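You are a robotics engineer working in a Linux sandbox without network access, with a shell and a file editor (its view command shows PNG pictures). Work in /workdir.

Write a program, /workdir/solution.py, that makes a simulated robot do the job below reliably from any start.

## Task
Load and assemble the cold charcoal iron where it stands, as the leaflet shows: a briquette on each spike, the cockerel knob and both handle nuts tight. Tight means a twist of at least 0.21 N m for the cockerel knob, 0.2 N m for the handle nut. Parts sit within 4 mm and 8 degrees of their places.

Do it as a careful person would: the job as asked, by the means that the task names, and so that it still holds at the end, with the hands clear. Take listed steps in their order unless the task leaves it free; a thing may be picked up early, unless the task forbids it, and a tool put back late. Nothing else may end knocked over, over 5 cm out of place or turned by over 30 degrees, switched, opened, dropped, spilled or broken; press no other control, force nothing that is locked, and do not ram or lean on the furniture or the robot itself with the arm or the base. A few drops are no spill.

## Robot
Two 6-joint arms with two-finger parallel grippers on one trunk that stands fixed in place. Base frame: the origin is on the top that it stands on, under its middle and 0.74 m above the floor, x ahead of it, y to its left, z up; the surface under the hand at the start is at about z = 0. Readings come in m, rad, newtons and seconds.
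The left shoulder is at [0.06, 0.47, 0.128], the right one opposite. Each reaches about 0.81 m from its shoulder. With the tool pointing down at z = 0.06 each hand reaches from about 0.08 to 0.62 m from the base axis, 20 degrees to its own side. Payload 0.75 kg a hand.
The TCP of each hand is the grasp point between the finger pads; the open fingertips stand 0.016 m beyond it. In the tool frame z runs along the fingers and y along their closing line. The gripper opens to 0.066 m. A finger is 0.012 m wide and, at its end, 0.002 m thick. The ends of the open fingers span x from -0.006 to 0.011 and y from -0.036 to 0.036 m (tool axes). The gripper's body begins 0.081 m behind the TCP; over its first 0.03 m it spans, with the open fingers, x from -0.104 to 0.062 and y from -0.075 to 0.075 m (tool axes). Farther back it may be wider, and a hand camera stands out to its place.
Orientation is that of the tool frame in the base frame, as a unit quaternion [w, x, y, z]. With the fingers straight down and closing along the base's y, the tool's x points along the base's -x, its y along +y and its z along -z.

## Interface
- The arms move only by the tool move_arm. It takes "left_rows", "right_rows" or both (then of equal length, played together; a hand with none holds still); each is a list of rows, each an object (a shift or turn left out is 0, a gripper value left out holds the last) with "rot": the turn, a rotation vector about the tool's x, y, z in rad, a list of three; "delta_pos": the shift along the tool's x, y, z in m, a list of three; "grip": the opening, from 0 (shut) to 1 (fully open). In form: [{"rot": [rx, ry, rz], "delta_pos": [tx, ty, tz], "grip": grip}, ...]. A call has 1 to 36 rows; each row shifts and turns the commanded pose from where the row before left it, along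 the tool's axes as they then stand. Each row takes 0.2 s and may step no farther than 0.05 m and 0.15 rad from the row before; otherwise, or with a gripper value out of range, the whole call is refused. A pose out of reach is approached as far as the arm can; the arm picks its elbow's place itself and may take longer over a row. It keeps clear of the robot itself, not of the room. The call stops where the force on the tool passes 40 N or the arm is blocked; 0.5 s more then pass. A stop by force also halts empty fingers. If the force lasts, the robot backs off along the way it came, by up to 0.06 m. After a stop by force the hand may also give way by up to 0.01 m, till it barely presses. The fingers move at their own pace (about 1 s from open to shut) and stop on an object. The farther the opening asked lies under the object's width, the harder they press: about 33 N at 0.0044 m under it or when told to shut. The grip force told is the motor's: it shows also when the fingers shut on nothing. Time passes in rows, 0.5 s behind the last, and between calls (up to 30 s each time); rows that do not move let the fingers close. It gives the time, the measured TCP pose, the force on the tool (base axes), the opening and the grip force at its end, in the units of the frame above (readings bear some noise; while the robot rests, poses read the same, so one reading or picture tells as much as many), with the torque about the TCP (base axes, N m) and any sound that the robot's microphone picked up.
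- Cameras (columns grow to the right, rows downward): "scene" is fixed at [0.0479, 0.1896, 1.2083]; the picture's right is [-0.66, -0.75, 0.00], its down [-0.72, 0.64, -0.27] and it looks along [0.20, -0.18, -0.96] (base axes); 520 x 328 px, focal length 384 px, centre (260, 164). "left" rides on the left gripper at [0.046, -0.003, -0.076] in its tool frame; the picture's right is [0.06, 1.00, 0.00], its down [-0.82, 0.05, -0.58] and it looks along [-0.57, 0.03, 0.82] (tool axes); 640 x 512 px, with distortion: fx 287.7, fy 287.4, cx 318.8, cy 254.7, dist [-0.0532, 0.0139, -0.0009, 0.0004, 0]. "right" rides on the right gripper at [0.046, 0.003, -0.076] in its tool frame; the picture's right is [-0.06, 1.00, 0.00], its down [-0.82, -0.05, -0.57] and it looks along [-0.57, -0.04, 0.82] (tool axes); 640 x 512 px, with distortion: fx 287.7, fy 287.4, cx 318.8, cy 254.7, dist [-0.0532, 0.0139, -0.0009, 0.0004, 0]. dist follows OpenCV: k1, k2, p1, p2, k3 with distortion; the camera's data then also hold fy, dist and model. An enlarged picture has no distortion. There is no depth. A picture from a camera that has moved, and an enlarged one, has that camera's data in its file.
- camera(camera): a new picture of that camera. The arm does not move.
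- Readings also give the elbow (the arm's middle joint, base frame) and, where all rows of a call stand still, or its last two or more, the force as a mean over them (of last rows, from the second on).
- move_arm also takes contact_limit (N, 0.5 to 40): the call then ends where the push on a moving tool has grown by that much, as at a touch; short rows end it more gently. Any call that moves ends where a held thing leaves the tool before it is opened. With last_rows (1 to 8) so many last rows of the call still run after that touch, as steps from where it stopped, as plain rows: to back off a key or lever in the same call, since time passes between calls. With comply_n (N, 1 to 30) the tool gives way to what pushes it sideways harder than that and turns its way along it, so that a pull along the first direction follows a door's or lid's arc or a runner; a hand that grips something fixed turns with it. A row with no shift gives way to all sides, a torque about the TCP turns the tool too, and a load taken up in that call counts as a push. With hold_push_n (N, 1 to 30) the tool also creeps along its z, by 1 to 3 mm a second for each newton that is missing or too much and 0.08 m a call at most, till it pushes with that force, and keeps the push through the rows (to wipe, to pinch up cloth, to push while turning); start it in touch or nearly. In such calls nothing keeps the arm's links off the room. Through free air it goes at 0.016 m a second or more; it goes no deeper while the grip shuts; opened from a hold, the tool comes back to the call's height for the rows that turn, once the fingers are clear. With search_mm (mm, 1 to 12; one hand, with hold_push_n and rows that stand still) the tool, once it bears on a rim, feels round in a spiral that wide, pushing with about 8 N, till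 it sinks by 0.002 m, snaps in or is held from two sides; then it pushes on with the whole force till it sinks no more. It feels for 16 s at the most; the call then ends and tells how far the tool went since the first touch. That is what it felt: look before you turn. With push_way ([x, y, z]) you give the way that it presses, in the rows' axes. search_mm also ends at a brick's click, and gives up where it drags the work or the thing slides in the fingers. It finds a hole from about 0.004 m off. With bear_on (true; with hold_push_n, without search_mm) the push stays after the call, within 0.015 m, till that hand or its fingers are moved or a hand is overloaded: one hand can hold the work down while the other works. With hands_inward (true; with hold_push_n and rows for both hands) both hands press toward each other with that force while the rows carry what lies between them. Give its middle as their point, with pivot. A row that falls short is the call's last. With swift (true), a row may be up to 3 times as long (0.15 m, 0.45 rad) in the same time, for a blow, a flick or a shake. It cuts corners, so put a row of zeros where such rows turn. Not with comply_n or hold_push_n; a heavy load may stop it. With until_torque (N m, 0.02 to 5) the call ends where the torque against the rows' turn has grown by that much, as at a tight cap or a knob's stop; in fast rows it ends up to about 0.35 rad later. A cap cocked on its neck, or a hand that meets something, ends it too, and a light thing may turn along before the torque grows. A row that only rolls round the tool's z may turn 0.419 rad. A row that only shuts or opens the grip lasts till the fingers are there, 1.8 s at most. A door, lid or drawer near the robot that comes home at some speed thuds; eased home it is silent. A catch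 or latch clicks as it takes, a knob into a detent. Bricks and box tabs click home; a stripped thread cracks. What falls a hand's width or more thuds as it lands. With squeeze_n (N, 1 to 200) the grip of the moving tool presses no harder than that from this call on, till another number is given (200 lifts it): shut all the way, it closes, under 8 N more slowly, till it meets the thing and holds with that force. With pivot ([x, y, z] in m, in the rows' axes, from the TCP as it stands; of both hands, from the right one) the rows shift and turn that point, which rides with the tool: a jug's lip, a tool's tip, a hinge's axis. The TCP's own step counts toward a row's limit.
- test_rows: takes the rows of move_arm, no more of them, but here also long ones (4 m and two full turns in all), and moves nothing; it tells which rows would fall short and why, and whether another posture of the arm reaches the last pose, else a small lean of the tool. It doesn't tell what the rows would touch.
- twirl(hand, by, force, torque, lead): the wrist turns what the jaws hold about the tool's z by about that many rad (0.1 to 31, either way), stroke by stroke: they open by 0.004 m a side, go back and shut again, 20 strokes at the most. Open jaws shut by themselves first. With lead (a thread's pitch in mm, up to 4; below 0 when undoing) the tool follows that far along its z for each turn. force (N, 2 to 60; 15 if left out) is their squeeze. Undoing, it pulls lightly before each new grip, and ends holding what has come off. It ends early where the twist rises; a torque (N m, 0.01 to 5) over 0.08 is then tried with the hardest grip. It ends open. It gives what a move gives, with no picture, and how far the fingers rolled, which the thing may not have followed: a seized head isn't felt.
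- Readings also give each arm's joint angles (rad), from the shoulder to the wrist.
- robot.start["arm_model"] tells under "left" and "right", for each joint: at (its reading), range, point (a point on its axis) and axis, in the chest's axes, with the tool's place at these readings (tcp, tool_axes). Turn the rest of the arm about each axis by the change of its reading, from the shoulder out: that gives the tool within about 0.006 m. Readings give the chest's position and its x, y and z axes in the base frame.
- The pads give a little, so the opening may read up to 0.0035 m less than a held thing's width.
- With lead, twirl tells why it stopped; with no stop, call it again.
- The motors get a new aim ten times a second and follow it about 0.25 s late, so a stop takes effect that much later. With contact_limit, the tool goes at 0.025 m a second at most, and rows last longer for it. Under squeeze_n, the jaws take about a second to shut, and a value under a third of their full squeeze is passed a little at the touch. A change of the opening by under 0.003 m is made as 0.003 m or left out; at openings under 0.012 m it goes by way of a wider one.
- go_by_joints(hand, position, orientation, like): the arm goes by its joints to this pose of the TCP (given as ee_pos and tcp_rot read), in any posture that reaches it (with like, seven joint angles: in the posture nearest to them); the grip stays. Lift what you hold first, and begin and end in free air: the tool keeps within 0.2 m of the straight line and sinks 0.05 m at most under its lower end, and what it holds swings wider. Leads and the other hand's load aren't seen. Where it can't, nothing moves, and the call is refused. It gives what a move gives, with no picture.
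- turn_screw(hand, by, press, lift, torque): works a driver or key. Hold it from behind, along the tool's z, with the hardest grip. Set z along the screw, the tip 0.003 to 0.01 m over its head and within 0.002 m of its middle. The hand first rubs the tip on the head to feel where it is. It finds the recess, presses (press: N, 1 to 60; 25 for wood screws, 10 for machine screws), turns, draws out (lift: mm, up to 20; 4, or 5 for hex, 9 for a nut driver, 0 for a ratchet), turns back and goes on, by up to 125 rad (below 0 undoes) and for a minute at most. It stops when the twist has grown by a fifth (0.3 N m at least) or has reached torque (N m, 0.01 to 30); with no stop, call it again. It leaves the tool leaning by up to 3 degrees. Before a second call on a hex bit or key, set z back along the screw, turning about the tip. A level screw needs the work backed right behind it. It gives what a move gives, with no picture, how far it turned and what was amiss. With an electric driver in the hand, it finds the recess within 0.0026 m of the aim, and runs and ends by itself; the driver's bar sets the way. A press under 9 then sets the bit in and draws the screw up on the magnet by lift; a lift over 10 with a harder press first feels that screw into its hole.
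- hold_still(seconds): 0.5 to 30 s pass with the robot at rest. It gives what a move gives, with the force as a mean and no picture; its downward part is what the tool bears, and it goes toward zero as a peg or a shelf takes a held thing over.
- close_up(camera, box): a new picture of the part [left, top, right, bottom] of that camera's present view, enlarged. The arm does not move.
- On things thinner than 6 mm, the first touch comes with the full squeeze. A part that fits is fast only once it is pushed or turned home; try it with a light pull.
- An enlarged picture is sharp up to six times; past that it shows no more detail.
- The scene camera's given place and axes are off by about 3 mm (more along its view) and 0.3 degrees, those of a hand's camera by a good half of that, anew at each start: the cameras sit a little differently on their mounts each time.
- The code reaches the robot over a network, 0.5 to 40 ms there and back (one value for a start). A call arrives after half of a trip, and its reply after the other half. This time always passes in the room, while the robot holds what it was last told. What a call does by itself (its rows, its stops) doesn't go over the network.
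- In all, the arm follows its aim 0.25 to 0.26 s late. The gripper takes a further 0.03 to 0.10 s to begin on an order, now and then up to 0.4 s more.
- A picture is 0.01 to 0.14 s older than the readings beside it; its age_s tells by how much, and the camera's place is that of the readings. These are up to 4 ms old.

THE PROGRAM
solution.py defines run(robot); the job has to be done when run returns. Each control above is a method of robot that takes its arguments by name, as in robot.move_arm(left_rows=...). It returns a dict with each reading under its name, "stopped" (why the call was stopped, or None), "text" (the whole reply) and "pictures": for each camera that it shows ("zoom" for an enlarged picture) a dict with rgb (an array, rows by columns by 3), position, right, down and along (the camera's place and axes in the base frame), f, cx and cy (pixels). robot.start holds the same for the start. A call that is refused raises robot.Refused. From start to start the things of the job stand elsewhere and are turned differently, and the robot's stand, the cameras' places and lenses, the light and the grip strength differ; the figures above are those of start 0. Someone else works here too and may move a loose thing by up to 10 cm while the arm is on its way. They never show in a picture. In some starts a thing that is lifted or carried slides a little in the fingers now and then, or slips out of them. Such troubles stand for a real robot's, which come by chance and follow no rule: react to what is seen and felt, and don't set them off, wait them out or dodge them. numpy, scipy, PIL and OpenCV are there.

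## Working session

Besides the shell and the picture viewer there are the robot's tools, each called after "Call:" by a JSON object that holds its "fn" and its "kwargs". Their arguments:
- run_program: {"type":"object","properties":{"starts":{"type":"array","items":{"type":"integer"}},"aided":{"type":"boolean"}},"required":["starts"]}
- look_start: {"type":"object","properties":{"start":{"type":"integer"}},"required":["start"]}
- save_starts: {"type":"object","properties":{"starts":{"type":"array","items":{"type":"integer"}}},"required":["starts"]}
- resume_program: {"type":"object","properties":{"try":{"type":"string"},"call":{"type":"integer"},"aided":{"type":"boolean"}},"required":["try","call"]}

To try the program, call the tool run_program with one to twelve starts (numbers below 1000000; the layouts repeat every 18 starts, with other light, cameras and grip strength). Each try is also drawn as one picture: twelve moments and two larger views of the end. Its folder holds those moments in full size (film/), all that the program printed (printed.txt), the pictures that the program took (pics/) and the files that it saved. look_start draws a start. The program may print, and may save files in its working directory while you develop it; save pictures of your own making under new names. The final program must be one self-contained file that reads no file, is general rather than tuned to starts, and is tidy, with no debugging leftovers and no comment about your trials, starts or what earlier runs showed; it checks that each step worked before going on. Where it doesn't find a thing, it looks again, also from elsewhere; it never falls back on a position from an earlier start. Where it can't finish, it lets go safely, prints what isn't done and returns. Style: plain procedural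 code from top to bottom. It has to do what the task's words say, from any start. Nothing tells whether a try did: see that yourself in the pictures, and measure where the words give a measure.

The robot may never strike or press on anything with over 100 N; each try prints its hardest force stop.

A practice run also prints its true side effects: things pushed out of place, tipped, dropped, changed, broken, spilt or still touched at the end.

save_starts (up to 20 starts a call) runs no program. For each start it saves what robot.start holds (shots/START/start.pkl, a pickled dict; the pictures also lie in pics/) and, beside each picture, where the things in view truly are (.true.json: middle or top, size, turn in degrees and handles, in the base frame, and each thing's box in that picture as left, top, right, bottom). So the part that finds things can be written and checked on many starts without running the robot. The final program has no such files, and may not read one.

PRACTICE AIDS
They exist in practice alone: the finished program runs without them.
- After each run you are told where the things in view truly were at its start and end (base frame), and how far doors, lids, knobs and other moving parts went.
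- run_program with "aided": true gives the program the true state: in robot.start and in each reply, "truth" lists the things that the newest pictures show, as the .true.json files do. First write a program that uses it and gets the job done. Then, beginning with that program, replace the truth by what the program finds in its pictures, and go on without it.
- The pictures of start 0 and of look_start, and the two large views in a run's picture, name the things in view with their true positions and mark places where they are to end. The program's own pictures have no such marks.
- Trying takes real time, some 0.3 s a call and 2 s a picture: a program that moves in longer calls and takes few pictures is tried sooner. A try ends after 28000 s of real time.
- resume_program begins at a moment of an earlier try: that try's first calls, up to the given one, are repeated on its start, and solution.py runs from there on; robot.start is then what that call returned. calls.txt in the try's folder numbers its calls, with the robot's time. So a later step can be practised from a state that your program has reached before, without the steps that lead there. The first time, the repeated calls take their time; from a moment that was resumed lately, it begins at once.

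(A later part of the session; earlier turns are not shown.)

Call:
{"fn": "run_program", "kwargs": {"starts": [0]}}

```text
start 0: the program ran to its end; ended at 36 s after 50 calls; force stops 0; side effects: none; picture: runs/004_start0/film.png
truly, at the start (base frame, m): fire grate middle [0.255, 0.219, 0.033], turned 61.0 degrees; charcoal briquette middle [0.25, -0.225, 0.029], turned -90.0 degrees; charcoal briquette middle [0.211, -0.377, 0.029], turned -133.0 degrees; charcoal briquette middle [0.128, -0.284, 0.021], turned -117.0 degrees; charcoal briquette middle [0.31, -0.225, 0.029], turned -90.0 degrees; charcoal briquette middle [0.298, -0.336, 0.029], turned -107.0 degrees; charcoal briquette middle [0.182, -0.267, 0.012], turned 52.0 degrees; iron lid middle [0.422, 0.177, 0.056], turned -90.0 degrees; handle post middle [0.5, -0.042, 0.036], turned -136.0 degrees; handle post middle [0.409, -0.045, 0.036], turned -70.0 degrees; wooden handle middle [0.515, -0.385, 0.017], turned -25.0 degrees; cockerel knob middle [0.447, -0.095, 0.018], turned 104.0 degrees; handle nut middle [0.435, -0.202, 0.016], turned -15.0 degrees; handle nut middle [0.382, -0.303, 0.016], turned -136.0 degrees; teal t-shirt middle [0.389, 0.459, 0.036], its own corners (two of the hem, then the upper outer ends) [[0.385, 0.538, 0.005], [0.393, 0.466, 0.005], [0.291, 0.41, 0.005], [0.466, 0.514, 0.005]], the middle of its top edge [0.366, 0.375, 0.009], 21% lying open; washing tray middle [0.38, 0.462, 0.03], turned -90.0 degrees
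truly, at the end (base frame, m): fire grate middle [0.255, 0.219, 0.033], turned 61.0 degrees; charcoal briquette middle [0.25, -0.225, 0.029], turned -90.0 degrees; charcoal briquette middle [0.211, -0.377, 0.029], turned -133.0 degrees; charcoal briquette middle [0.128, -0.284, 0.021], turned -117.0 degrees; charcoal briquette middle [0.31, -0.225, 0.029], turned -90.0 degrees; charcoal briquette middle [0.298, -0.336, 0.029], turned -107.0 degrees; charcoal briquette middle [0.182, -0.267, 0.012], turned 52.0 degrees; iron lid middle [0.422, 0.177, 0.056], turned -90.0 degrees; handle post middle [0.5, -0.042, 0.036], turned -136.0 degrees; handle post middle [0.409, -0.045, 0.036], turned -70.0 degrees; wooden handle middle [0.515, -0.385, 0.017], turned -25.0 degrees; cockerel knob middle [0.447, -0.095, 0.018], turned 104.0 degrees; handle nut middle [0.435, -0.202, 0.016], turned -15.0 degrees; handle nut middle [0.382, -0.303, 0.016], turned -136.0 degrees; teal t-shirt middle [0.389, 0.459, 0.036], its own corners (two of the hem, then the upper outer ends) [[0.385, 0.538, 0.005], [0.393, 0.466, 0.005], [0.291, 0.41, 0.005], [0.466, 0.514, 0.005]], the middle of its top edge [0.366, 0.375, 0.009], 21% lying open; washing tray middle [0.38, 0.462, 0.03], turned -90.0 degrees
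 1.44, 0.745] [8.3, 8.8, 3.4] [-0.27, 0.15, 0.02] None [] 0.49
z-10cm t 33.4 [ 0.3468 -0.2016  0.2726] [-0.46  0.46  0.23] [0.752, 0.14, 0.0, 1.244, 0.0, 1.77, 0.747] [-8.9, -8.5, -7.2] [0.12, -0.22, 0.03] None [] 1.02
y-10cm t 34.9 [ 0.3508 -0.2973  0.2708] [-0.57  1.03  0.  ] [0.536, -0.047, 0.0, 1.484, 0.0, 1.726, 0.534] [10.2, 5.8, 6.9] [-0.17, 0.19, -0.02] None [] 1.26
dict_keys(['stopped', 'text', 'taken', 'pictures']) taken 1.027738332748413
dict_keys(['stopped', 'text', '2.61 times; it has an f, cx and cy of its own', 'pictures']) 2.61 times; it has an f, cx and cy of its own 0.878556489944458 {'position': array([ 0.3055, -0.2937,  0.3482]), 'right': array([ 0.0579,  0.9982, -0.0135]), 'down': array([ 0.8274, -0.0404,  0.5601]), 'along': array([ 0.5586, -0.0437, -0.8283]), 'f': 750.6, 'cx': 316.9, 'cy': 412.9, 'age_s': 0.025, 'rgb': (512, 640, 3)}
dict_keys(['stopped', 'text', '0.95 times; it has an f, cx and cy of its own', 'pictures']) 0.95 times; it has an f, cx and cy of its own 0.8141679763793945 {'position': array([ 0.3055, -0.2938,  0.3482]), 'right': array([ 0.0578,  0.9982, -0.0135]), 'down': array([ 0.8274, -0.0403,  0.5601]), 'along': array([ 0.5586, -0.0436, -0.8283]), 'f': 273.0, 'cx': 319.3, 'cy': 253.6, 'age_s': 0.035, 'rgb': (512, 640, 3)}
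{'stopped': None, 'text': 'right hand would fall short: row 1 (row 1: joint 5 at its end (1 is at the shoulder); short by 0.464 m and 0.0 rad; no clear posture reaches the last pose from here)', 'right hand would fall short': 'row 1 (row 1: joint 5 at its end (1 is at the shoulder); short by 0.464 m and 0.0 rad; no clear posture reaches the last pose from here)', 'pictures': {}} 0.11801505088806152
t: 36.5
left_ee_pos: [0.3963, 0.4708, 0.2699]
left_tcp_rot: [-0.007, 0.001, 1.0, 0.001]
left_wrist_force: [-0.7, -0.2, 1.0]
left_mean force: [-0.54, 0.29, -0.32]
left_wrist_torque: [0.02, -0.07, 0.01]
left_width: 0.066
left_grip_force: 0.1
left_joint angles: [-0.002, -0.059, 0.0, 1.501, -0.002, 1.714, -0.003]
left_elbow: [0.1019, 0.4698, 0.4309]
right_ee_pos: [0.3504, -0.2976, 0.2709]
right_tcp_rot: [-0.009, -0.001, 1.0, -0.005]
right_wrist_force: [10.2, 6.4, 6.2]
right_mean force: [10.38, 6.51, 6.22]
right_wrist_torque: [-0.19, 0.19, -0.02]
right_width: 0.066
right_grip_force: 0.1
right_joint angles: [0.536, -0.049, 0.0, 1.485, 0.0, 1.726, 0.532]
right_elbow: [0.0979, -0.4471, 0.4312]
chest position: [-0.0, -0.0, 0.128]
chest axes: [[1.0, 0.0, 0.0], [0.0, 1.0, 0.0], [0.0, 0.0, 1.0]] 0.9561171531677246
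```

```bash
cd /workdir; cut -c1-220 runs/004_start0/printed.txt | grep -v '^left_\|^chest' | head -62; ls runs/004_start0/pics
```

```text
['Refused', 'start']
zero t 0.8 [ 0.3487 -0.2999  0.2742] [-0.34  0.69  0.23] [0.532, -0.063, 0.0, 1.491, 0.002, 1.728, 0.527] [1.6, 1.8, 2.7] [-0.06, 0.29, 0.04] None [] 0.52
t: 0.8
right_ee_pos: [0.3487, -0.2999, 0.2742]
right_tcp_rot: [-0.006, -0.002, 1.0, -0.003]
right_wrist_force: [1.6, 1.8, 2.7]
right_mean force: [2.54, 1.23, 2.62]
right_wrist_torque: [-0.06, 0.29, 0.04]
right_width: 0.066
right_grip_force: 0.1
right_joint angles: [0.532, -0.063, 0.0, 1.491, 0.002, 1.728, 0.527]
right_elbow: [0.0951, -0.449, 0.431]
right joints allow a turn about the tool's z of: [2.443, -3.491]
zero t 1.4 [ 0.3487 -0.2999  0.2742] [-0.34  0.69  0.23] [0.532, -0.063, 0.0, 1.491, 0.0, 1.728, 0.527] [2.3, 1.0, 2.7] [-0.08, 0.28, 0.06] None [] 0.47
zero t 2.1 [ 0.3486 -0.2999  0.2742] [-0.34  0.69  0.23] [0.532, -0.063, 0.0, 1.491, 0.0, 1.726, 0.527] [2.1, 1.2, 2.2] [-0.09, 0.26, 0.0] None [] 0.47
d0 1 t 2.9 [ 0.3487 -0.2998  0.2741] [-0.34  0.57  0.23] [0.532, -0.063, 0.0, 1.491, 0.0, 1.726, 0.527] [8.5, 3.2, 5.7] [-0.09, 0.28, 0.03] None [] 0.48
d0 1 t 3.5 [ 0.3487 -0.2999  0.2741] [-0.34  0.57  0.23] [0.532, -0.063, 0.0, 1.491, 0.0, 1.726, 0.527] [7.1, 4.5, 6.0] [-0.12, 0.31, 0.02] None [] 0.55
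d0 1 t 4.2 [ 0.348  -0.2996  0.2728] [-0.46  0.8   0.34] [0.534, -0.063, 0.0, 1.496, 0.0, 1.726, 0.529] [9.3, 5.6, 6.9] [-0.1, 0.31, 0.04] None [] 0.5
d0 1 t 5.0 [ 0.3476 -0.2991  0.2728] [-0.46  0.8   0.23] [0.536, -0.063, 0.0, 1.496, 0.0, 1.726, 0.531] [9.3, 5.3, 5.6] [-0.02, 0.08, 0.04] None [] 0.48
d0 1 t 5.7 [ 0.3468 -0.2991  0.2725] [-0.46  0.8   0.23] [0.538, -0.065, 0.0, 1.499, 0.0, 1.726, 0.532] [10.3, 6.0, 6.9] [-0.01, 0.12, 0.04] None [] 0.48
d0 1 t 6.3 [ 0.3457 -0.2993  0.2724] [-0.46  0.92  0.23] [0.538, -0.068, 0.0, 1.501, 0.0, 1.724, 0.532] [11.2, 6.1, 6.2] [-0.04, 0.2, 0.05] None [] 0.77
d0 -1 t 7.0 [ 0.3456 -0.2994  0.2724] [-0.46  0.92  0.23] [0.538, -0.068, 0.0, 1.503, 0.0, 1.724, 0.532] [8.6, 5.5, 5.4] [-0.02, 0.22, 0.05] None [] 0.48
d0 -1 t 7.8 [ 0.3456 -0.2994  0.2724] [-0.46  0.92  0.23] [0.538, -0.068, 0.0, 1.503, 0.0, 1.724, 0.532] [4.4, 3.0, 1.6] [-0.03, 0.18, 0.02] None [] 0.5
d0 -1 t 8.5 [ 0.3456 -0.2994  0.2724] [-0.46  0.92  0.23] [0.538, -0.068, 0.0, 1.503, 0.0, 1.724, 0.532] [4.5, 2.9, 2.1] [-0.02, 0.18, 0.05] None [] 0.46
d0 -1 t 9.2 [ 0.3456 -0.2995  0.2724] [-0.46  0.8   0.23] [0.538, -0.068, 0.0, 1.503, 0.0, 1.724, 0.532] [-0.5, 0.3, -1.6] [0.01, 0.13, -0.02] None [] 0.47
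d0 -1 t 9.9 [ 0.3456 -0.2995  0.2725] [-0.46  0.8   0.23] [0.538, -0.068, 0.0, 1.503, 0.0, 1.724, 0.532] [-0.5, -0.5, -1.5] [-0.04, 0.12, 0.0] None [] 0.46
d0 -1 t 10.6 [ 0.3457 -0.2995  0.2726] [-0.46  0.8   0.23] [0.538, -0.068, 0.0, 1.503, 0.0, 1.724, 0.532] [-6.7, -3.0, -4.7] [-0.09, 0.26, -0.01] None [] 0.47
d1 1 t 11.3 [ 0.3458 -0.2994  0.2727] [-0.46  0.8   0.23] [0.538, -0.068, 0.0, 1.501, 0.0, 1.724, 0.532] [-5.7, -3.2, -3.9] [-0.07, 0.24, 0.0] None [] 0.48
d1 1 t 12.0 [ 0.3467 -0.2991  0.274 ] [-0.34  0.57  0.23] [0.538, -0.068, 0.0, 1.497, 0.0, 1.724, 0.532] [-7.7, -4.9, -6.8] [0.12, -0.08, 0.03] None [] 0.68
d1 1 t 12.7 [ 0.3463 -0.2979  0.2738] [-0.34  0.57  0.23] [0.541, -0.066, 0.0, 1.497, 0.0, 1.724, 0.536] [-7.5, -5.2, -5.8] [0.01, 0.1, 0.02] None [] 0.51
d1 1 t 13.4 [ 0.3464 -0.2979  0.2739] [-0.34  0.57  0.23] [0.541, -0.066, 0.0, 1.496, 0.0, 1.724, 0.536] [-7.4, -5.1, -5.5] [0.03, 0.1, 0.06] None [] 0.48
d1 1 t 14.2 [ 0.3461 -0.2969  0.2735] [-0.34  0.57  0.23] [0.545, -0.065, 0.0, 1.496, 0.0, 1.724, 0.539] [-7.2, -5.8, -6.1] [0.02, 0.09, 0.03] None [] 0.54
d1 1 t 14.9 [ 0.3468 -0.2952  0.274 ] [-0.34  0.57  0.23] [0.548, -0.061, 0.0, 1.491, 0.0, 1.724, 0.543] [-9.4, -5.9, -8.0] [0.16, -0.2, 0.02] None [] 0.52
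d1 -1 t 15.6 [ 0.3468 -0.2952  0.2742] [-0.34  0.57  0.23] [0.546, -0.061, 0.0, 1.489, 0.0, 1.724, 0.543] [-7.0, -3.7, -6.8] [0.22, -0.23, 0.01] None [] 0.5
d1 -1 t 16.3 [ 0.3469 -0.2952  0.2743] [-0.34  0.57  0.23] [0.546, -0.061, 0.0, 1.489, 0.0, 1.724, 0.543] [-7.1, -4.2, -7.1] [0.17, -0.24, 0.01] None [] 0.49
d1 -1 t 17.0 [ 0.3472 -0.2957  0.2744] [-0.34  0.57  0.23] [0.545, -0.061, 0.0, 1.489, 0.0, 1.724, 0.541] [-2.4, -0.6, -1.9] [0.03, 0.0, 0.0] None [] 0.68
d1 -1 t 17.7 [ 0.3476 -0.2967  0.2744] [-0.34  0.57  0.23] [0.543, -0.061, 0.0, 1.489, 0.0, 1.724, 0.538] [-0.5, 1.7, 1.0] [0.03, 0.0, -0.04] None [] 0.47
d1 -1 t 18.4 [ 0.3482 -0.2975  0.2744] [-0.34  0.57  0.23] [0.539, -0.061, 0.0, 1.489, 0.0, 1.724, 0.534] [0.2, 1.2, 1.4] [0.03, 0.04, -0.01] None [] 0.47
d1 -1 t 19.1 [ 0.3487 -0.2986  0.2744] [-0.34  0.57  0.23] [0.536, -0.061, 0.0, 1.489, 0.0, 1.724, 0.531] [3.9, 3.3, 3.9] [0.05, 0.09, 0.0] None [] 0.49
d2 1 t 19.8 [ 0.3488 -0.2987  0.2744] [-0.34  0.57  0.23] [0.536, -0.061, 0.0, 1.489, 0.0, 1.724, 0.531] [5.2, 3.6, 5.5] [-0.09, 0.28, 0.0] None [] 0.48
d2 1 t 20.5 [ 0.3491 -0.2986  0.2734] [-0.34  0.46  0.23] [0.536, -0.061, 0.0, 1.492, 0.0, 1.721, 0.531] [5.2, 3.4, 7.2] [-0.15, 0.3, -0.02] None [] 0.47
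d2 1 t 21.2 [ 0.3492 -0.2989  0.2718] [-0.34  0.46  0.23] [0.534, -0.063, 0.0, 1.497, 0.0, 1.717, 0.529] [6.2, 5.5, 7.2] [-0.12, 0.3, -0.04] None [] 0.49
d2 1 t 21.9 [ 0.3493 -0.2989  0.2715] [-0.34  0.46  0.23] [0.534, -0.063, 0.0, 1.499, 0.0, 1.716, 0.529] [6.8, 4.2, 5.5] [-0.1, 0.28, 0.0] None [] 0.49
d2 1 t 22.6 [ 0.3488 -0.299   0.2694] [-0.34  0.57  0.23] [0.534, -0.063, 0.0, 1.506, 0.0, 1.71, 0.529] [8.0, 5.5, 5.8] [-0.1, 0.27, -0.01] None [] 0.7
d2 1 t 23.3 [ 0.3491 -0.2991  0.2686] [-0.34  0.57  0.23] [0.534, -0.063, 0.0, 1.508, 0.0, 1.709, 0.529] [7.5, 5.3, 6.1] [-0.13, 0.28, 0.03] None [] 0.47
d2 -1 t 24.0 [ 0.349  -0.2991  0.2683] [-0.34  0.57  0.23] [0.534, -0.063, 0.0, 1.51, 0.0, 1.707, 0.529] [3.5, 3.0, 1.0] [0.05, -0.01, 0.02] None [] 0.48
d2 -1 t 24.7 [ 0.3489 -0.2992  0.2683] [-0.34  0.57  0.23] [0.534, -0.063, 0.0, 1.51, 0.0, 1.707, 0.529] [-1.9, -1.1, -3.8] [0.19, -0.28, -0.03] None [] 0.47
d2 -1 t 25.4 [ 0.3482 -0.2993  0.2685] [-0.57  0.8   0.34] [0.534, -0.063, 0.0, 1.51, 0.0, 1.71, 0.529] [-0.3, -1.5, -3.7] [0.21, -0.22, 0.0] None [] 0.47
d2 -1 t 26.1 [ 0.3479 -0.2998  0.269 ] [-0.57  0.8   0.34] [0.534, -0.063, 0.0, 1.508, 0.0, 1.714, 0.529] [-5.8, -2.9, -6.9] [0.16, -0.2, -0.01] None [] 0.5
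d2 -1 t 26.8 [ 0.3476 -0.2999  0.2693] [-0.69  0.92  0.34] [0.534, -0.063, 0.0, 1.508, 0.0, 1.716, 0.529] [-4.2, -1.8, -7.6] [0.16, -0.26, 0.01] None [] 0.52
d2 -1 t 27.5 [ 0.3475 -0.2997  0.2699] [-0.69  0.92  0.34] [0.534, -0.063, 0.0, 1.504, 0.0, 1.719, 0.529] [-3.5, -2.3, -7.5] [0.15, -0.23, 0.0] None [] 0.48
y+10cm t 29.0 [ 0.3467 -0.2018  0.2735] [-0.46  0.46  0.34] [0.752, 0.138, 0.0, 1.244, -0.002, 1.772, 0.745] [-8.2, -8.7, -9.4] [0.2, -0.24, 0.01] None [] 1.21
zero t 29.7 [ 0.3472 -0.2011  0.2737] [-0.46  0.46  0.34] [0.752, 0.141, 0.0, 1.237, -0.002, 1.775, 0.745] [-8.7, -9.1, -9.2] [0.14, -0.26, 0.0] None [] 0.48
z+10cm t 31.2 [ 0.3478 -0.2012  0.1726] [-0.92  0.8   0.34] [0.752, 0.141, 0.0, 1.578, 0.0, 1.443, 0.745] [8.4, 9.2, 4.5] [-0.2, 0.1, 0.03] None [] 1.03
zero t 31.9 [ 0.3476 -0.2013  0.1718] [-0.92  0.8   0.34] [0.752, 0.141, 0.0, 1.581, 0.0, 1.44, 0.745] [8.3, 8.8, 3.4] [-0.27, 0.15, 0.02] None [] 0.49
z-10cm t 33.4 [ 0.3468 -0.2016  0.2726] [-0.46  0.46  0.23] [0.752, 0.14, 0.0, 1.244, 0.0, 1.77, 0.747] [-8.9, -8.5, -7.2] [0.12, -0.22, 0.03] None [] 1.02
y-10cm t 34.9 [ 0.3508 -0.2973  0.2708] [-0.57  1.03  0.  ] [0.536, -0.047, 0.0, 1.484, 0.0, 1.726, 0.534] [10.2, 5.8, 6.9] [-0.17, 0.19, -0.02] None [] 1.26
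dict_keys(['stopped', 'text', 'taken', 'pictures']) taken 1.027738332748413
dict_keys(['stopped', 'text', '2.61 times; it has an f, cx and cy of its own', 'pictures']) 2.61 times; it has an f, cx and cy of its own 0.878556489944458 {'position': array([ 0.3055, -0.2937,  0.3482]), 'right': array(
dict_keys(['stopped', 'text', '0.95 times; it has an f, cx and cy of its own', 'pictures']) 0.95 times; it has an f, cx and cy of its own 0.8141679763793945 {'position': array([ 0.3055, -0.2938,  0.3482]), 'right': array
{'stopped': None, 'text': 'right hand would fall short: row 1 (row 1: joint 5 at its end (1 is at the shoulder); short by 0.464 m and 0.0 rad; no clear posture reaches the last pose from here)', 'right hand would fall sh
t: 36.5
000_left.json
000_left.png
000_right.json
000_right.png
000_scene.json
000_scene.png
052_right.json
052_right.png
053_zoom.json
053_zoom.png
054_zoom.json
054_zoom.png
```

```bash
cd /workdir; mkdir -p dev; cat > dev/lib0.py <<'EOF'
import numpy as np, cv2, pickle, time
from scipy.spatial.transform import Rotation as Rot
np.set_printoptions(precision=4, suppress=True, linewidth=200)
DOWN=np.diag([-1.,1,-1])
def rv(v): return Rot.from_rotvec(v).as_matrix()
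def lg(R): return Rot.from_matrix(R).as_rotvec()
def T_(R,p):
    T=np.eye(4); T[:3,:3]=R; T[:3,3]=p; return T
def pose(r,h):
    q=r[h+'_tcp_rot']
    return T_(Rot.from_quat([q[1],q[2],q[3],q[0]]).as_matrix(), r[h+'_ee_pos'])
def tool(p,yaw=0,pitch=0,roll=0):
    return T_(rv([0,0,np.radians(yaw)])@DOWN@rv([0,np.radians(pitch),0])@rv([np.radians(roll),0,0]),p)
class S: pass
G=S()
def init(robot):
    G.robot=robot; G.r=robot.start
    if 'left_ee_pos' not in G.r or 'right_ee_pos' not in G.r: G.r=robot.hold_still(seconds=0.5)
    G.cmd={h:pose(G.r,h) for h in ('left','right')}
    G.last={h:G.r for h in ('left','right')}
    G.log=[]
def rows_to(A,B,step=0.03,turn=0.12):
    d=B[:3,3]-A[:3,3]; w=lg(A[:3,:3].T@B[:3,:3])
    n=max(1,int(np.ceil(max(np.linalg.norm(d)/step,np.linalg.norm(w)/turn))))
    rows=[]; R=A[:3,:3]
    for i in range(n):
        rows.append({'delta_pos':list(map(float,R.T@d/n)),'rot':list(map(float,w/n))})
        R=R@rv(w/n)
    return rows
def send(h,rows,**k):
    for i in range(0,len(rows),36):
        r=G.robot.move_arm(**{h+'_rows':rows[i:i+36]},**k)
        G.last[h]=r
        if r['stopped']: 
            print('STOP',r['stopped']); break
    return r
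def go(h,T,step=0.03,turn=0.12,**k):
    r=send(h,rows_to(G.cmd[h],T,step,turn),**k)
    G.cmd[h]=T.copy() if not r['stopped'] else pose(r,h)
    return r
def grip(h,g,**k):
    return send(h,[{'grip':g}],**k)
def snap(h,tag,box=None,cam=None):
    cam=cam or h
    p=G.robot.camera(camera=cam)['pictures'][cam] if box is None else G.robot.close_up(camera=cam,box=box)['pictures']['zoom']
    G.log.append(dict(tag=tag,hand=h,cam=cam,pic=p,r={k:v for k,v in G.last[h].items() if k!='pictures'},cmd=G.cmd[h].copy()))
    return p
def dump():
    pickle.dump(G.log,open('log.pkl','wb'))
EOF
cat > dev/e1.py <<'EOF'
def run(robot):
    init(robot)
    h='right'
    P=[([0.35,-0.2,0.27],0,0,0),([0.36,-0.06,0.25],0,0,0),([0.36,-0.06,0.16],0,0,0),([0.33,-0.04,0.125],0,0,0),
       ([0.33,-0.04,0.16],45,0,0),([0.33,-0.02,0.16],90,0,0),([0.33,-0.02,0.25],90,0,0),([0.33,-0.04,0.16],135,0,0),([0.30,-0.04,0.18],180,0,0),
       ([0.33,-0.04,0.18],60,0,0),([0.33,-0.08,0.16],-45,0,0),([0.33,-0.1,0.16],-90,0,0),([0.33,-0.06,0.16],0,0,0),
       ([0.33,-0.06,0.2],0,-30,0),([0.33,-0.06,0.2],0,25,0),([0.33,-0.06,0.2],0,0,25),([0.33,-0.06,0.2],0,0,-25),([0.33,-0.06,0.2],0,0,0),
       ([0.25,-0.06,0.2],0,0,0),([0.2,-0.15,0.25],0,0,0),([0.3,-0.25,0.2],60,0,0),([0.42,-0.15,0.2],60,0,0),([0.3,-0.3,0.27],0,0,0)]
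    for i,(p,y,pi,ro) in enumerate(P):
        r=go(h,tool(p,y,pi,ro))
        T=pose(r,h)
        print(i,r['t'],T[:3,3]-p,np.degrees(lg(T[:3,:3]@G.cmd[h][:3,:3].T)),r[h+'_joint angles'],r[h+'_wrist_force'],r[h+'_wrist_torque'])
        snap(h,i)
    h='left'
    P=[([0.36,0.25,0.27],0,0,0),([0.44,0.18,0.2],0,0,0),([0.42,0.13,0.18],-90,0,0),([0.42,0.2,0.18],60,0,0),([0.36,0.0,0.25],0,0,0),([0.36,-0.04,0.16],0,0,0),([0.33,-0.04,0.16],-45,0,0),([0.33,-0.06,0.16],-90,0,0),([0.33,-0.04,0.16],45,0,0),
       ([0.27,0.22,0.2],0,0,0),([0.27,0.22,0.12],0,0,0),([0.255,0.2,0.12],-90,0,0)]
    for i,(p,y,pi,ro) in enumerate(P):
        r=go(h,tool(p,y,pi,ro))
        T=pose(r,h)
        print(i,r['t'],T[:3,3]-p,np.degrees(lg(T[:3,:3]@G.cmd[h][:3,:3].T)),r[h+'_joint angles'],r[h+'_wrist_force'],r[h+'_wrist_torque'])
        snap(h,i)
    for g in (0.5,0.2,0):
        r=grip(h,g); print(r['t'],r[h+'_width'])
        snap(h,'g%s'%g)
    dump()
EOF
cat dev/lib0.py dev/e1.py > solution.py
```

```text
(no output)
```

Call:
{"fn": "run_program", "kwargs": {"starts": [0]}}

```text
start 0: the program ran to its end; ended at 78 s after 76 calls; force stops 0; side effects: none; picture: runs/005_start0/film.png
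truly, at the start (base frame, m): fire grate middle [0.255, 0.219, 0.033], turned 61.0 degrees; charcoal briquette middle [0.25, -0.225, 0.029], turned -90.0 degrees; charcoal briquette middle [0.211, -0.377, 0.029], turned -133.0 degrees; charcoal briquette middle [0.128, -0.284, 0.021], turned -117.0 degrees; charcoal briquette middle [0.31, -0.225, 0.029], turned -90.0 degrees; charcoal briquette middle [0.298, -0.336, 0.029], turned -107.0 degrees; charcoal briquette middle [0.182, -0.267, 0.012], turned 52.0 degrees; iron lid middle [0.422, 0.177, 0.056], turned -90.0 degrees; handle post middle [0.5, -0.042, 0.036], turned -136.0 degrees; handle post middle [0.409, -0.045, 0.036], turned -70.0 degrees; wooden handle middle [0.515, -0.385, 0.017], turned -25.0 degrees; cockerel knob middle [0.447, -0.095, 0.018], turned 104.0 degrees; handle nut middle [0.435, -0.202, 0.016], turned -15.0 degrees; handle nut middle [0.382, -0.303, 0.016], turned -136.0 degrees; teal t-shirt middle [0.389, 0.459, 0.036], its own corners (two of the hem, then the upper outer ends) [[0.385, 0.538, 0.005], [0.393, 0.466, 0.005], [0.291, 0.41, 0.005], [0.466, 0.514, 0.005]], the middle of its top edge [0.366, 0.375, 0.009], 21% lying open; washing tray middle [0.38, 0.462, 0.03], turned -90.0 degrees
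truly, at the end (base frame, m): fire grate middle [0.255, 0.219, 0.033], turned 61.0 degrees; charcoal briquette middle [0.25, -0.225, 0.029], turned -90.0 degrees; charcoal briquette middle [0.211, -0.377, 0.029], turned -133.0 degrees; charcoal briquette middle [0.128, -0.284, 0.021], turned -117.0 degrees; charcoal briquette middle [0.31, -0.225, 0.029], turned -90.0 degrees; charcoal briquette middle [0.298, -0.336, 0.029], turned -107.0 degrees; charcoal briquette middle [0.182, -0.267, 0.012], turned 52.0 degrees; iron lid middle [0.422, 0.177, 0.056], turned -90.0 degrees; handle post middle [0.5, -0.042, 0.036], turned -136.0 degrees; handle post middle [0.409, -0.045, 0.036], turned -70.0 degrees; wooden handle middle [0.515, -0.385, 0.017], turned -25.0 degrees; cockerel knob middle [0.447, -0.095, 0.018], turned 104.0 degrees; handle nut middle [0.435, -0.202, 0.016], turned -15.0 degrees; handle nut middle [0.382, -0.303, 0.016], turned -136.0 degrees; charcoal iron body middle [0.325, -0.058, 0.049], turned -90.0 degrees; teal t-shirt middle [0.389, 0.459, 0.036], its own corners (two of the hem, then the upper outer ends) [[0.385, 0.538, 0.005], [0.393, 0.466, 0.005], [0.291, 0.41, 0.005], [0.466, 0.514, 0.005]], the middle of its top edge [0.366, 0.375, 0.009], 21% lying open
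0.0021 -0.0007 -0.0175] [ 7.3475  8.1512 -1.8369] [1.051, 0.288, 0.0, 1.349, 0.188, 1.461, 1.065] [8.8, 12.8, 3.8] [-0.16, 0.18, 0.08]
19 38.3 [ 0.0032 -0.001  -0.02  ] [ 8.0356  7.6912 -1.9515] [1.044, -0.077, 0.0, 1.669, 0.187, 1.494, 1.068] [4.6, 10.1, 3.7] [0.3, -0.1, -0.05]
20 40.6 [-0.0085  0.0021 -0.0405] [ 8.7085  7.4135 -1.918 ] [0.641, -0.098, 0.0, 1.927, 0.204, 1.326, -0.424] [0.7, -0.7, 5.3] [-0.05, 0.09, 0.0]
21 42.4 [-0.0064 -0.008  -0.0469] [ 8.2102  8.0547 -1.7618] [0.639, 0.421, 0.0, 1.246, 0.201, 1.503, -0.394] [-12.0, -8.2, -4.2] [0.21, -0.16, -0.05]
22 44.7 [ 0.003  -0.0082 -0.0531] [ 8.8356  7.9176 -1.6065] [0.45, -0.192, 0.0, 1.834, 0.201, 1.555, 0.469] [8.8, 4.3, 2.0] [0.17, -0.24, -0.03]
0 46.8 [-0.0011  0.0013  0.0005] [ 0.4584 -0.1146 -0.5729] [0.635, 0.051, 0.0, 1.367, -0.007, 1.728, 0.625] [-7.4, 5.1, -6.9] [-0.31, -0.21, -0.01]
1 48.3 [-0.0015  0.0027 -0.0016] [ 0.8021  0.4584 -0.2292] [0.653, 0.429, 0.0, 1.066, -0.007, 1.66, 0.646] [-10.0, 7.9, -3.8] [0.14, 0.31, -0.02]
2 51.6 [ 0.0008  0.0018 -0.0019] [0.8098 0.     0.4049] [0.757, 0.503, 0.0, 1.014, -0.01, 1.634, -0.808] [-10.8, 11.0, -4.3] [-0.14, -0.06, 0.0]
3 56.5 [ 0.0014 -0.0002 -0.0097] [ 1.2485  0.5884 -0.5102] [0.646, 0.342, 0.0, 1.299, -0.01, 1.525, 1.682] [13.9, -10.7, 2.5] [0.25, 0.21, -0.03]
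4 58.5 [ 0.0169  0.0514 -0.0187] [ 0.1149 -0.8045 15.5146] [0.927, 0.808, 0.0, 0.283, -0.014, 2.047, 1.19] [-4.7, 6.2, -1.9] [-0.26, -0.11, -0.02]
5 59.8 [ 0.0278  0.0558 -0.0175] [ 0.3448 -0.6897 15.2875] [0.951, 0.869, 0.0, 0.482, -0.014, 1.792, 1.213] [0.4, -2.1, 4.0] [0.21, 0.2, -0.01]
6 61.7 [ 0.0289  0.0459 -0.0374] [ 2.5206  0.076  15.6737] [1.005, 0.834, 0.0, 0.613, -0.016, 1.733, 0.49] [15.4, -24.3, 3.0] [0.21, 0.18, 0.02]
7 63.6 [ 0.0326  0.0509 -0.0243] [ 0.814  -0.6512 18.8042] [1.012, 0.972, 0.0, 0.304, -0.016, 1.876, -0.236] [2.9, -4.6, 2.7] [0.32, 0.12, 0.03]
8 68.2 [ 0.0248  0.0485 -0.0369] [ 2.1159  0.0044 18.0853] [1.009, 0.792, 0.0, 0.689, -0.014, 1.691, 2.108] [15.2, -23.4, 2.9] [0.29, 0.09, 0.03]
9 70.5 [-0.0521  0.0146 -0.0221] [ 0.3452 -0.8054 18.7548] [0.99, -0.232, 0.0, 1.991, -0.014, 1.382, 1.319] [4.0, -8.3, 0.5] [-0.31, -0.22, 0.01]
10 71.8 [-0.0526  0.0173 -0.0186] [ 0.     -0.9206 18.6417] [0.986, -0.162, 0.0, 2.19, -0.014, 1.108, 1.316] [0.1, 0.1, 4.1] [0.08, 0.06, 0.0]
11 75.1 [-0.0482  0.0169 -0.0219] [ 0.6514 -0.8143 19.2173] [1.056, -0.112, 0.0, 2.149, -0.019, 1.11, -0.171] [-3.1, 5.9, -1.4] [0.01, 0.1, 0.02]
76.3 0.033
77.2 0.0129
78.1 0.0
```

```bash
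cd /workdir; cut -c1-200 runs/005_start0/printed.txt | head -20; python3 -c "
import pickle, numpy as np, cv2
L=pickle.load(open('runs/005_start0/log.pkl','rb'))
def sheet(idx,name,n=4,s=0.6):
    ims=[]
    for i in idx:
        im=L[i]['pic']['rgb'][:,:,::-1].copy(); cv2.putText(im,str(i),(5,30),0,1,(0,0,255),2)
        ims.append(cv2.resize(im,None,fx=s,fy=s,interpolation=cv2.INTER_AREA))
    while len(ims)%n: ims.append(ims[0]*0)
    cv2.imwrite(name,np.vstack([np.hstack(ims[i:i+n]) for i in range(0,len(ims),n)]))
sheet([0,1,2,3,4,5,6,7,8,10,11,12,13,14,20,21],'tmp/a.png')
"
```

```text
0 1.4 [-0.0011 -0.0026  0.0001] [-0.2292  0.      0.1146] [0.749, 0.133, 0.0, 1.262, -0.002, 1.751, 0.745] [-9.8, -7.7, -8.3] [0.28, -0.12, 0.08]
1 3.0 [ 0.0013  0.0007 -0.0016] [-0.4584  0.      0.1146] [0.939, 0.712, 0.0, 0.403, -0.005, 2.033, 0.934] [-10.6, -14.1, -8.7] [0.23, -0.06, 0.07]
2 4.1 [ 0.0012 -0.0002 -0.0125] [-1.4896  0.6875 -0.2292] [0.939, 0.579, 0.0, 0.988, -0.005, 1.602, 0.941] [14.1, 18.8, 4.1] [-0.15, 0.16, 0.01]
3 5.0 [ 0.0005  0.0006 -0.0092] [-1.1459  0.3438  0.1146] [1.012, 0.579, 0.0, 1.094, -0.005, 1.487, 1.011] [10.0, 15.5, 2.3] [-0.17, 0.18, 0.04]
4 6.9 [ 0.0004 -0.0004 -0.0135] [-1.5418  0.7264 -0.1836] [1.011, 0.578, 0.0, 0.995, -0.005, 1.599, 0.229] [-2.3, -2.0, -6.8] [0.23, -0.18, -0.01]
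5 8.8 [ 0.0011 -0.003  -0.0012] [-0.4859 -0.162  -0.4049] [1.028, 0.63, 0.0, 0.864, -0.007, 1.655, -0.538] [-9.9, -15.0, -3.9] [-0.28, 0.09, -0.03]
6 10.0 [ 0.0013 -0.0014 -0.0193] [-0.162  -0.3239 -0.4049] [1.03, 0.799, 0.0, 0.302, -0.007, 2.04, -0.539] [-6.3, -11.7, -4.5] [0.2, -0.2, -0.05]
7 11.9 [ 0.0019 -0.0004 -0.0301] [-1.2089  0.3767 -0.4337] [1.009, 0.576, 0.0, 1.054, -0.007, 1.534, -1.34] [11.1, 18.2, 3.0] [-0.3, 0.09, -0.03]
8 13.9 [ 0.0042  0.0005 -0.0317] [-1.0313  0.     -0.3438] [1.058, 0.51, 0.0, 1.103, -0.009, 1.543, -2.077] [9.6, 16.6, 1.4] [0.1, -0.08, -0.01]
9 18.0 [-0.001  -0.0029 -0.0213] [-0.2977 -0.1719  0.2572] [1.011, 0.543, 0.0, 1.014, -0.005, 1.59, -0.04] [-8.8, -13.6, -4.0] [-0.2, 0.03, 0.02]
10 21.7 [-0.0001  0.0011 -0.0285] [-1.2522  0.2706  0.3332] [0.97, 0.442, 0.0, 1.271, -0.007, 1.449, 1.751] [10.4, 15.9, 1.8] [-0.16, 0.23, 0.01]
11 23.6 [ 0.0005  0.0006 -0.028 ] [-1.0535  0.4052  0.1621] [0.942, 0.382, 0.0, 1.365, -0.005, 1.414, 2.51] [9.7, 14.4, 1.0] [-0.19, 0.25, 0.01]
12 26.9 [ 0.0006 -0.0033 -0.0209] [-0.4584 -0.1146 -0.5729] [0.986, 0.48, 0.0, 1.185, -0.005, 1.484, 0.995] [-9.0, -14.5, -4.8] [0.25, -0.11, 0.01]
13 28.5 [ 0.0009  0.0008 -0.0291] [-0.9153  0.5654 -0.1266] [1.175, 0.325, 0.0, 1.408, -0.504, 1.251, 1.295] [5.9, 14.9, 2.2] [-0.2, 0.15, -0.13]
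14 30.6 [ 0.0016 -0.0023 -0.0211] [-0.4969 -0.6505 -0.1245] [0.857, 0.733, 0.0, 0.672, 0.346, 2.007, 0.965] [-15.2, -17.2, -8.4] [0.13, -0.18, -0.08]
15 32.1 [ 0.0014 -0.0011 -0.0221] [ 8.629   7.5922 -1.8007] [1.0, 0.855, 0.0, 0.421, -0.045, 2.18, 0.981] [-9.3, -14.0, -6.0] [0.86, -0.46, 0.05]
16 34.4 [ 0.     -0.0021 -0.0291] [ 7.4924  8.4179 -1.8972] [0.799, 0.232, 0.0, 1.569, 0.552, 1.058, 0.66] [8.5, 10.0, 0.2] [-0.06, -0.05, -0.03]
17 35.9 [-0.0007 -0.0046 -0.0222] [ 8.0347  7.9199 -2.1808] [0.906, 0.431, 0.0, 1.147, 0.195, 1.536, 0.937] [-9.5, -11.1, -5.9] [0.23, -0.07, -0.05]
18 37.0 [ 0.0021 -0.0007 -0.0175] [ 7.3475  8.1512 -1.8369] [1.051, 0.288, 0.0, 1.349, 0.188, 1.461, 1.065] [8.8, 12.8, 3.8] [-0.16, 0.18, 0.08]
19 38.3 [ 0.0032 -0.001  -0.02  ] [ 8.0356  7.6912 -1.9515] [1.044, -0.077, 0.0, 1.669, 0.187, 1.494, 1.068] [4.6, 10.1, 3.7] [0.3, -0.1, -0.05]
```

View /workdir/tmp/a.png

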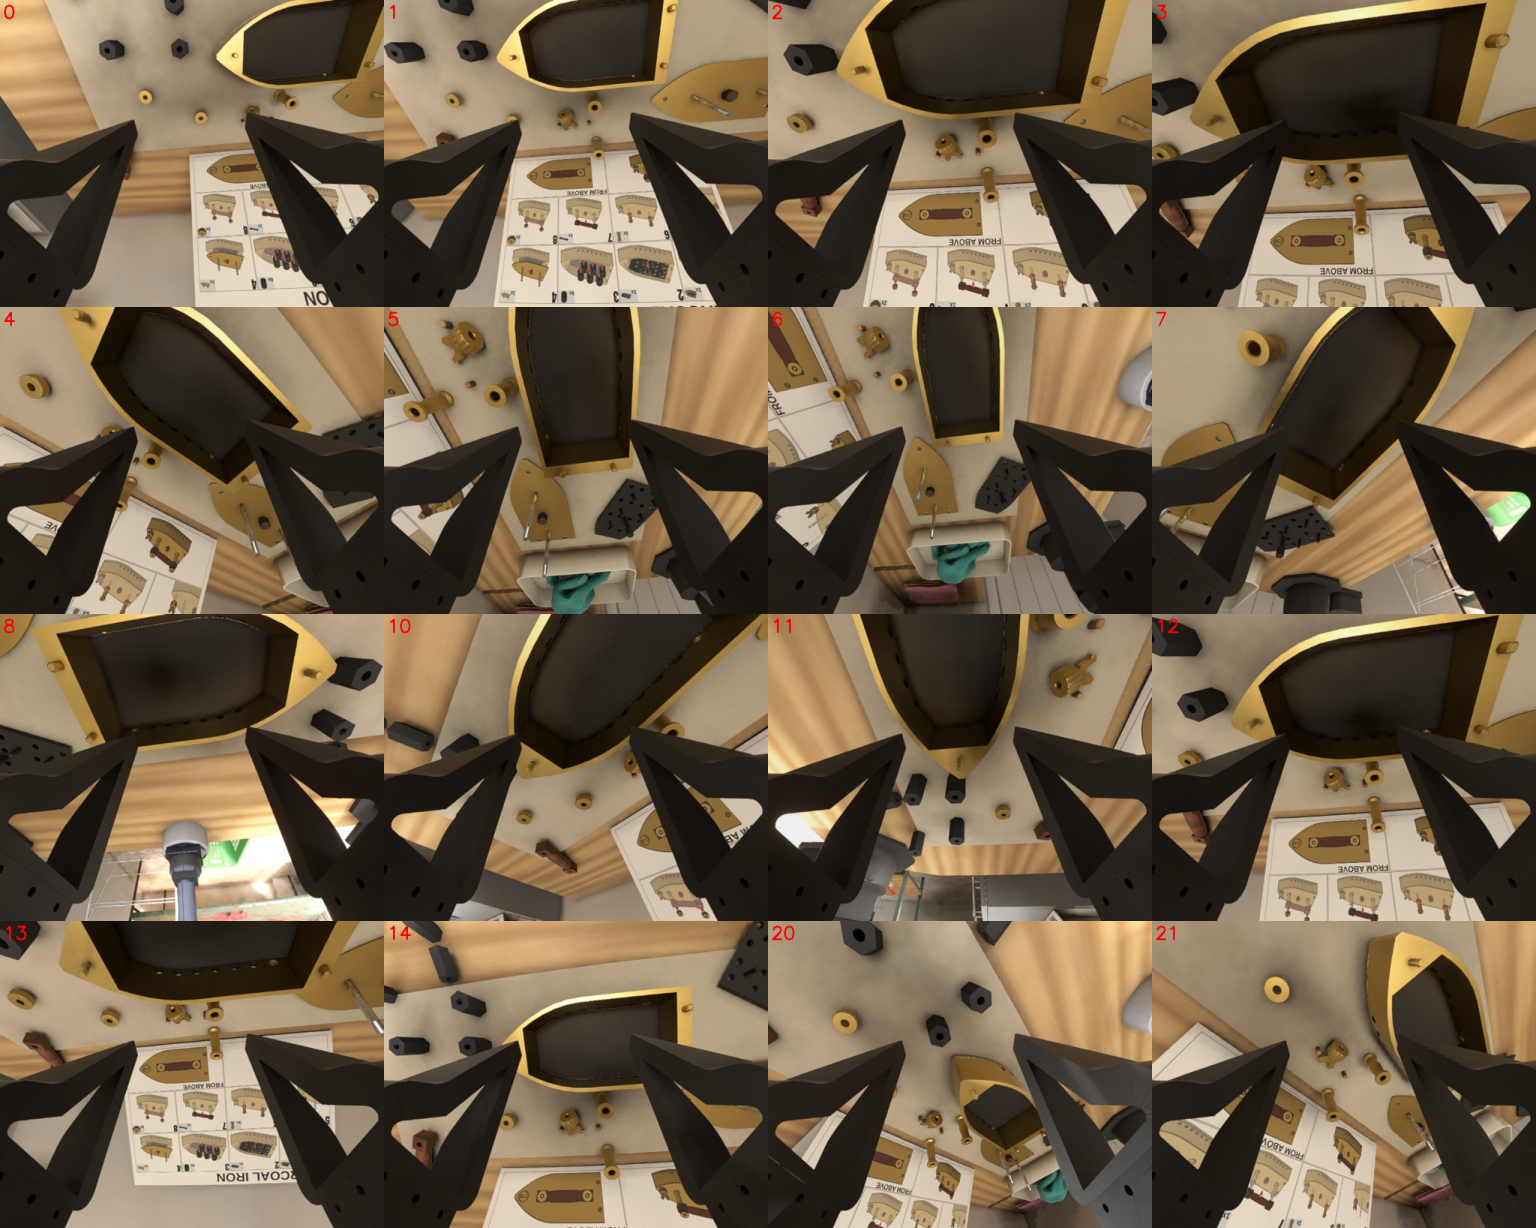

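```bash
cd /workdir; cat > dev/e2.py <<'EOF'
def run(robot):
    init(robot)
    p=robot.start['pictures']['scene']
    def proj(X):
        d=np.array(X)-p['position']
        return p['cx']+p['f']*d@p['right']/(d@p['along']), p['cy']+p['f']*d@p['down']/(d@p['along']), d@p['along']
    def z(X,rad,tag):
        u,v,d=proj(X); r=max(27,rad*p['f']/d)
        u=np.clip(u,r*1.585,519-r*1.585); v=np.clip(v,r,327-r)
        snap('right',tag,box=[int(u-r*1.585),int(v-r),int(u+r*1.585),int(v+r)],cam='scene')
        G.log[-1]['truth']=robot.start['truth']
    z([0.325,-0.058,0.06],0.1,'body')
    z([0.325,-0.0,0.06],0.06,'body')
    z([0.325,-0.12,0.06],0.06,'body')
    for t in robot.start['truth']:
        if t['name'] in ('fire grate','iron lid','wooden handle','cockerel knob','handle post'):
            z(t['centre'],max(t['size'])*0.45,t['name'])
    dump()
EOF
cat dev/lib0.py dev/e2.py > solution.py
```

```text
(no output)
```

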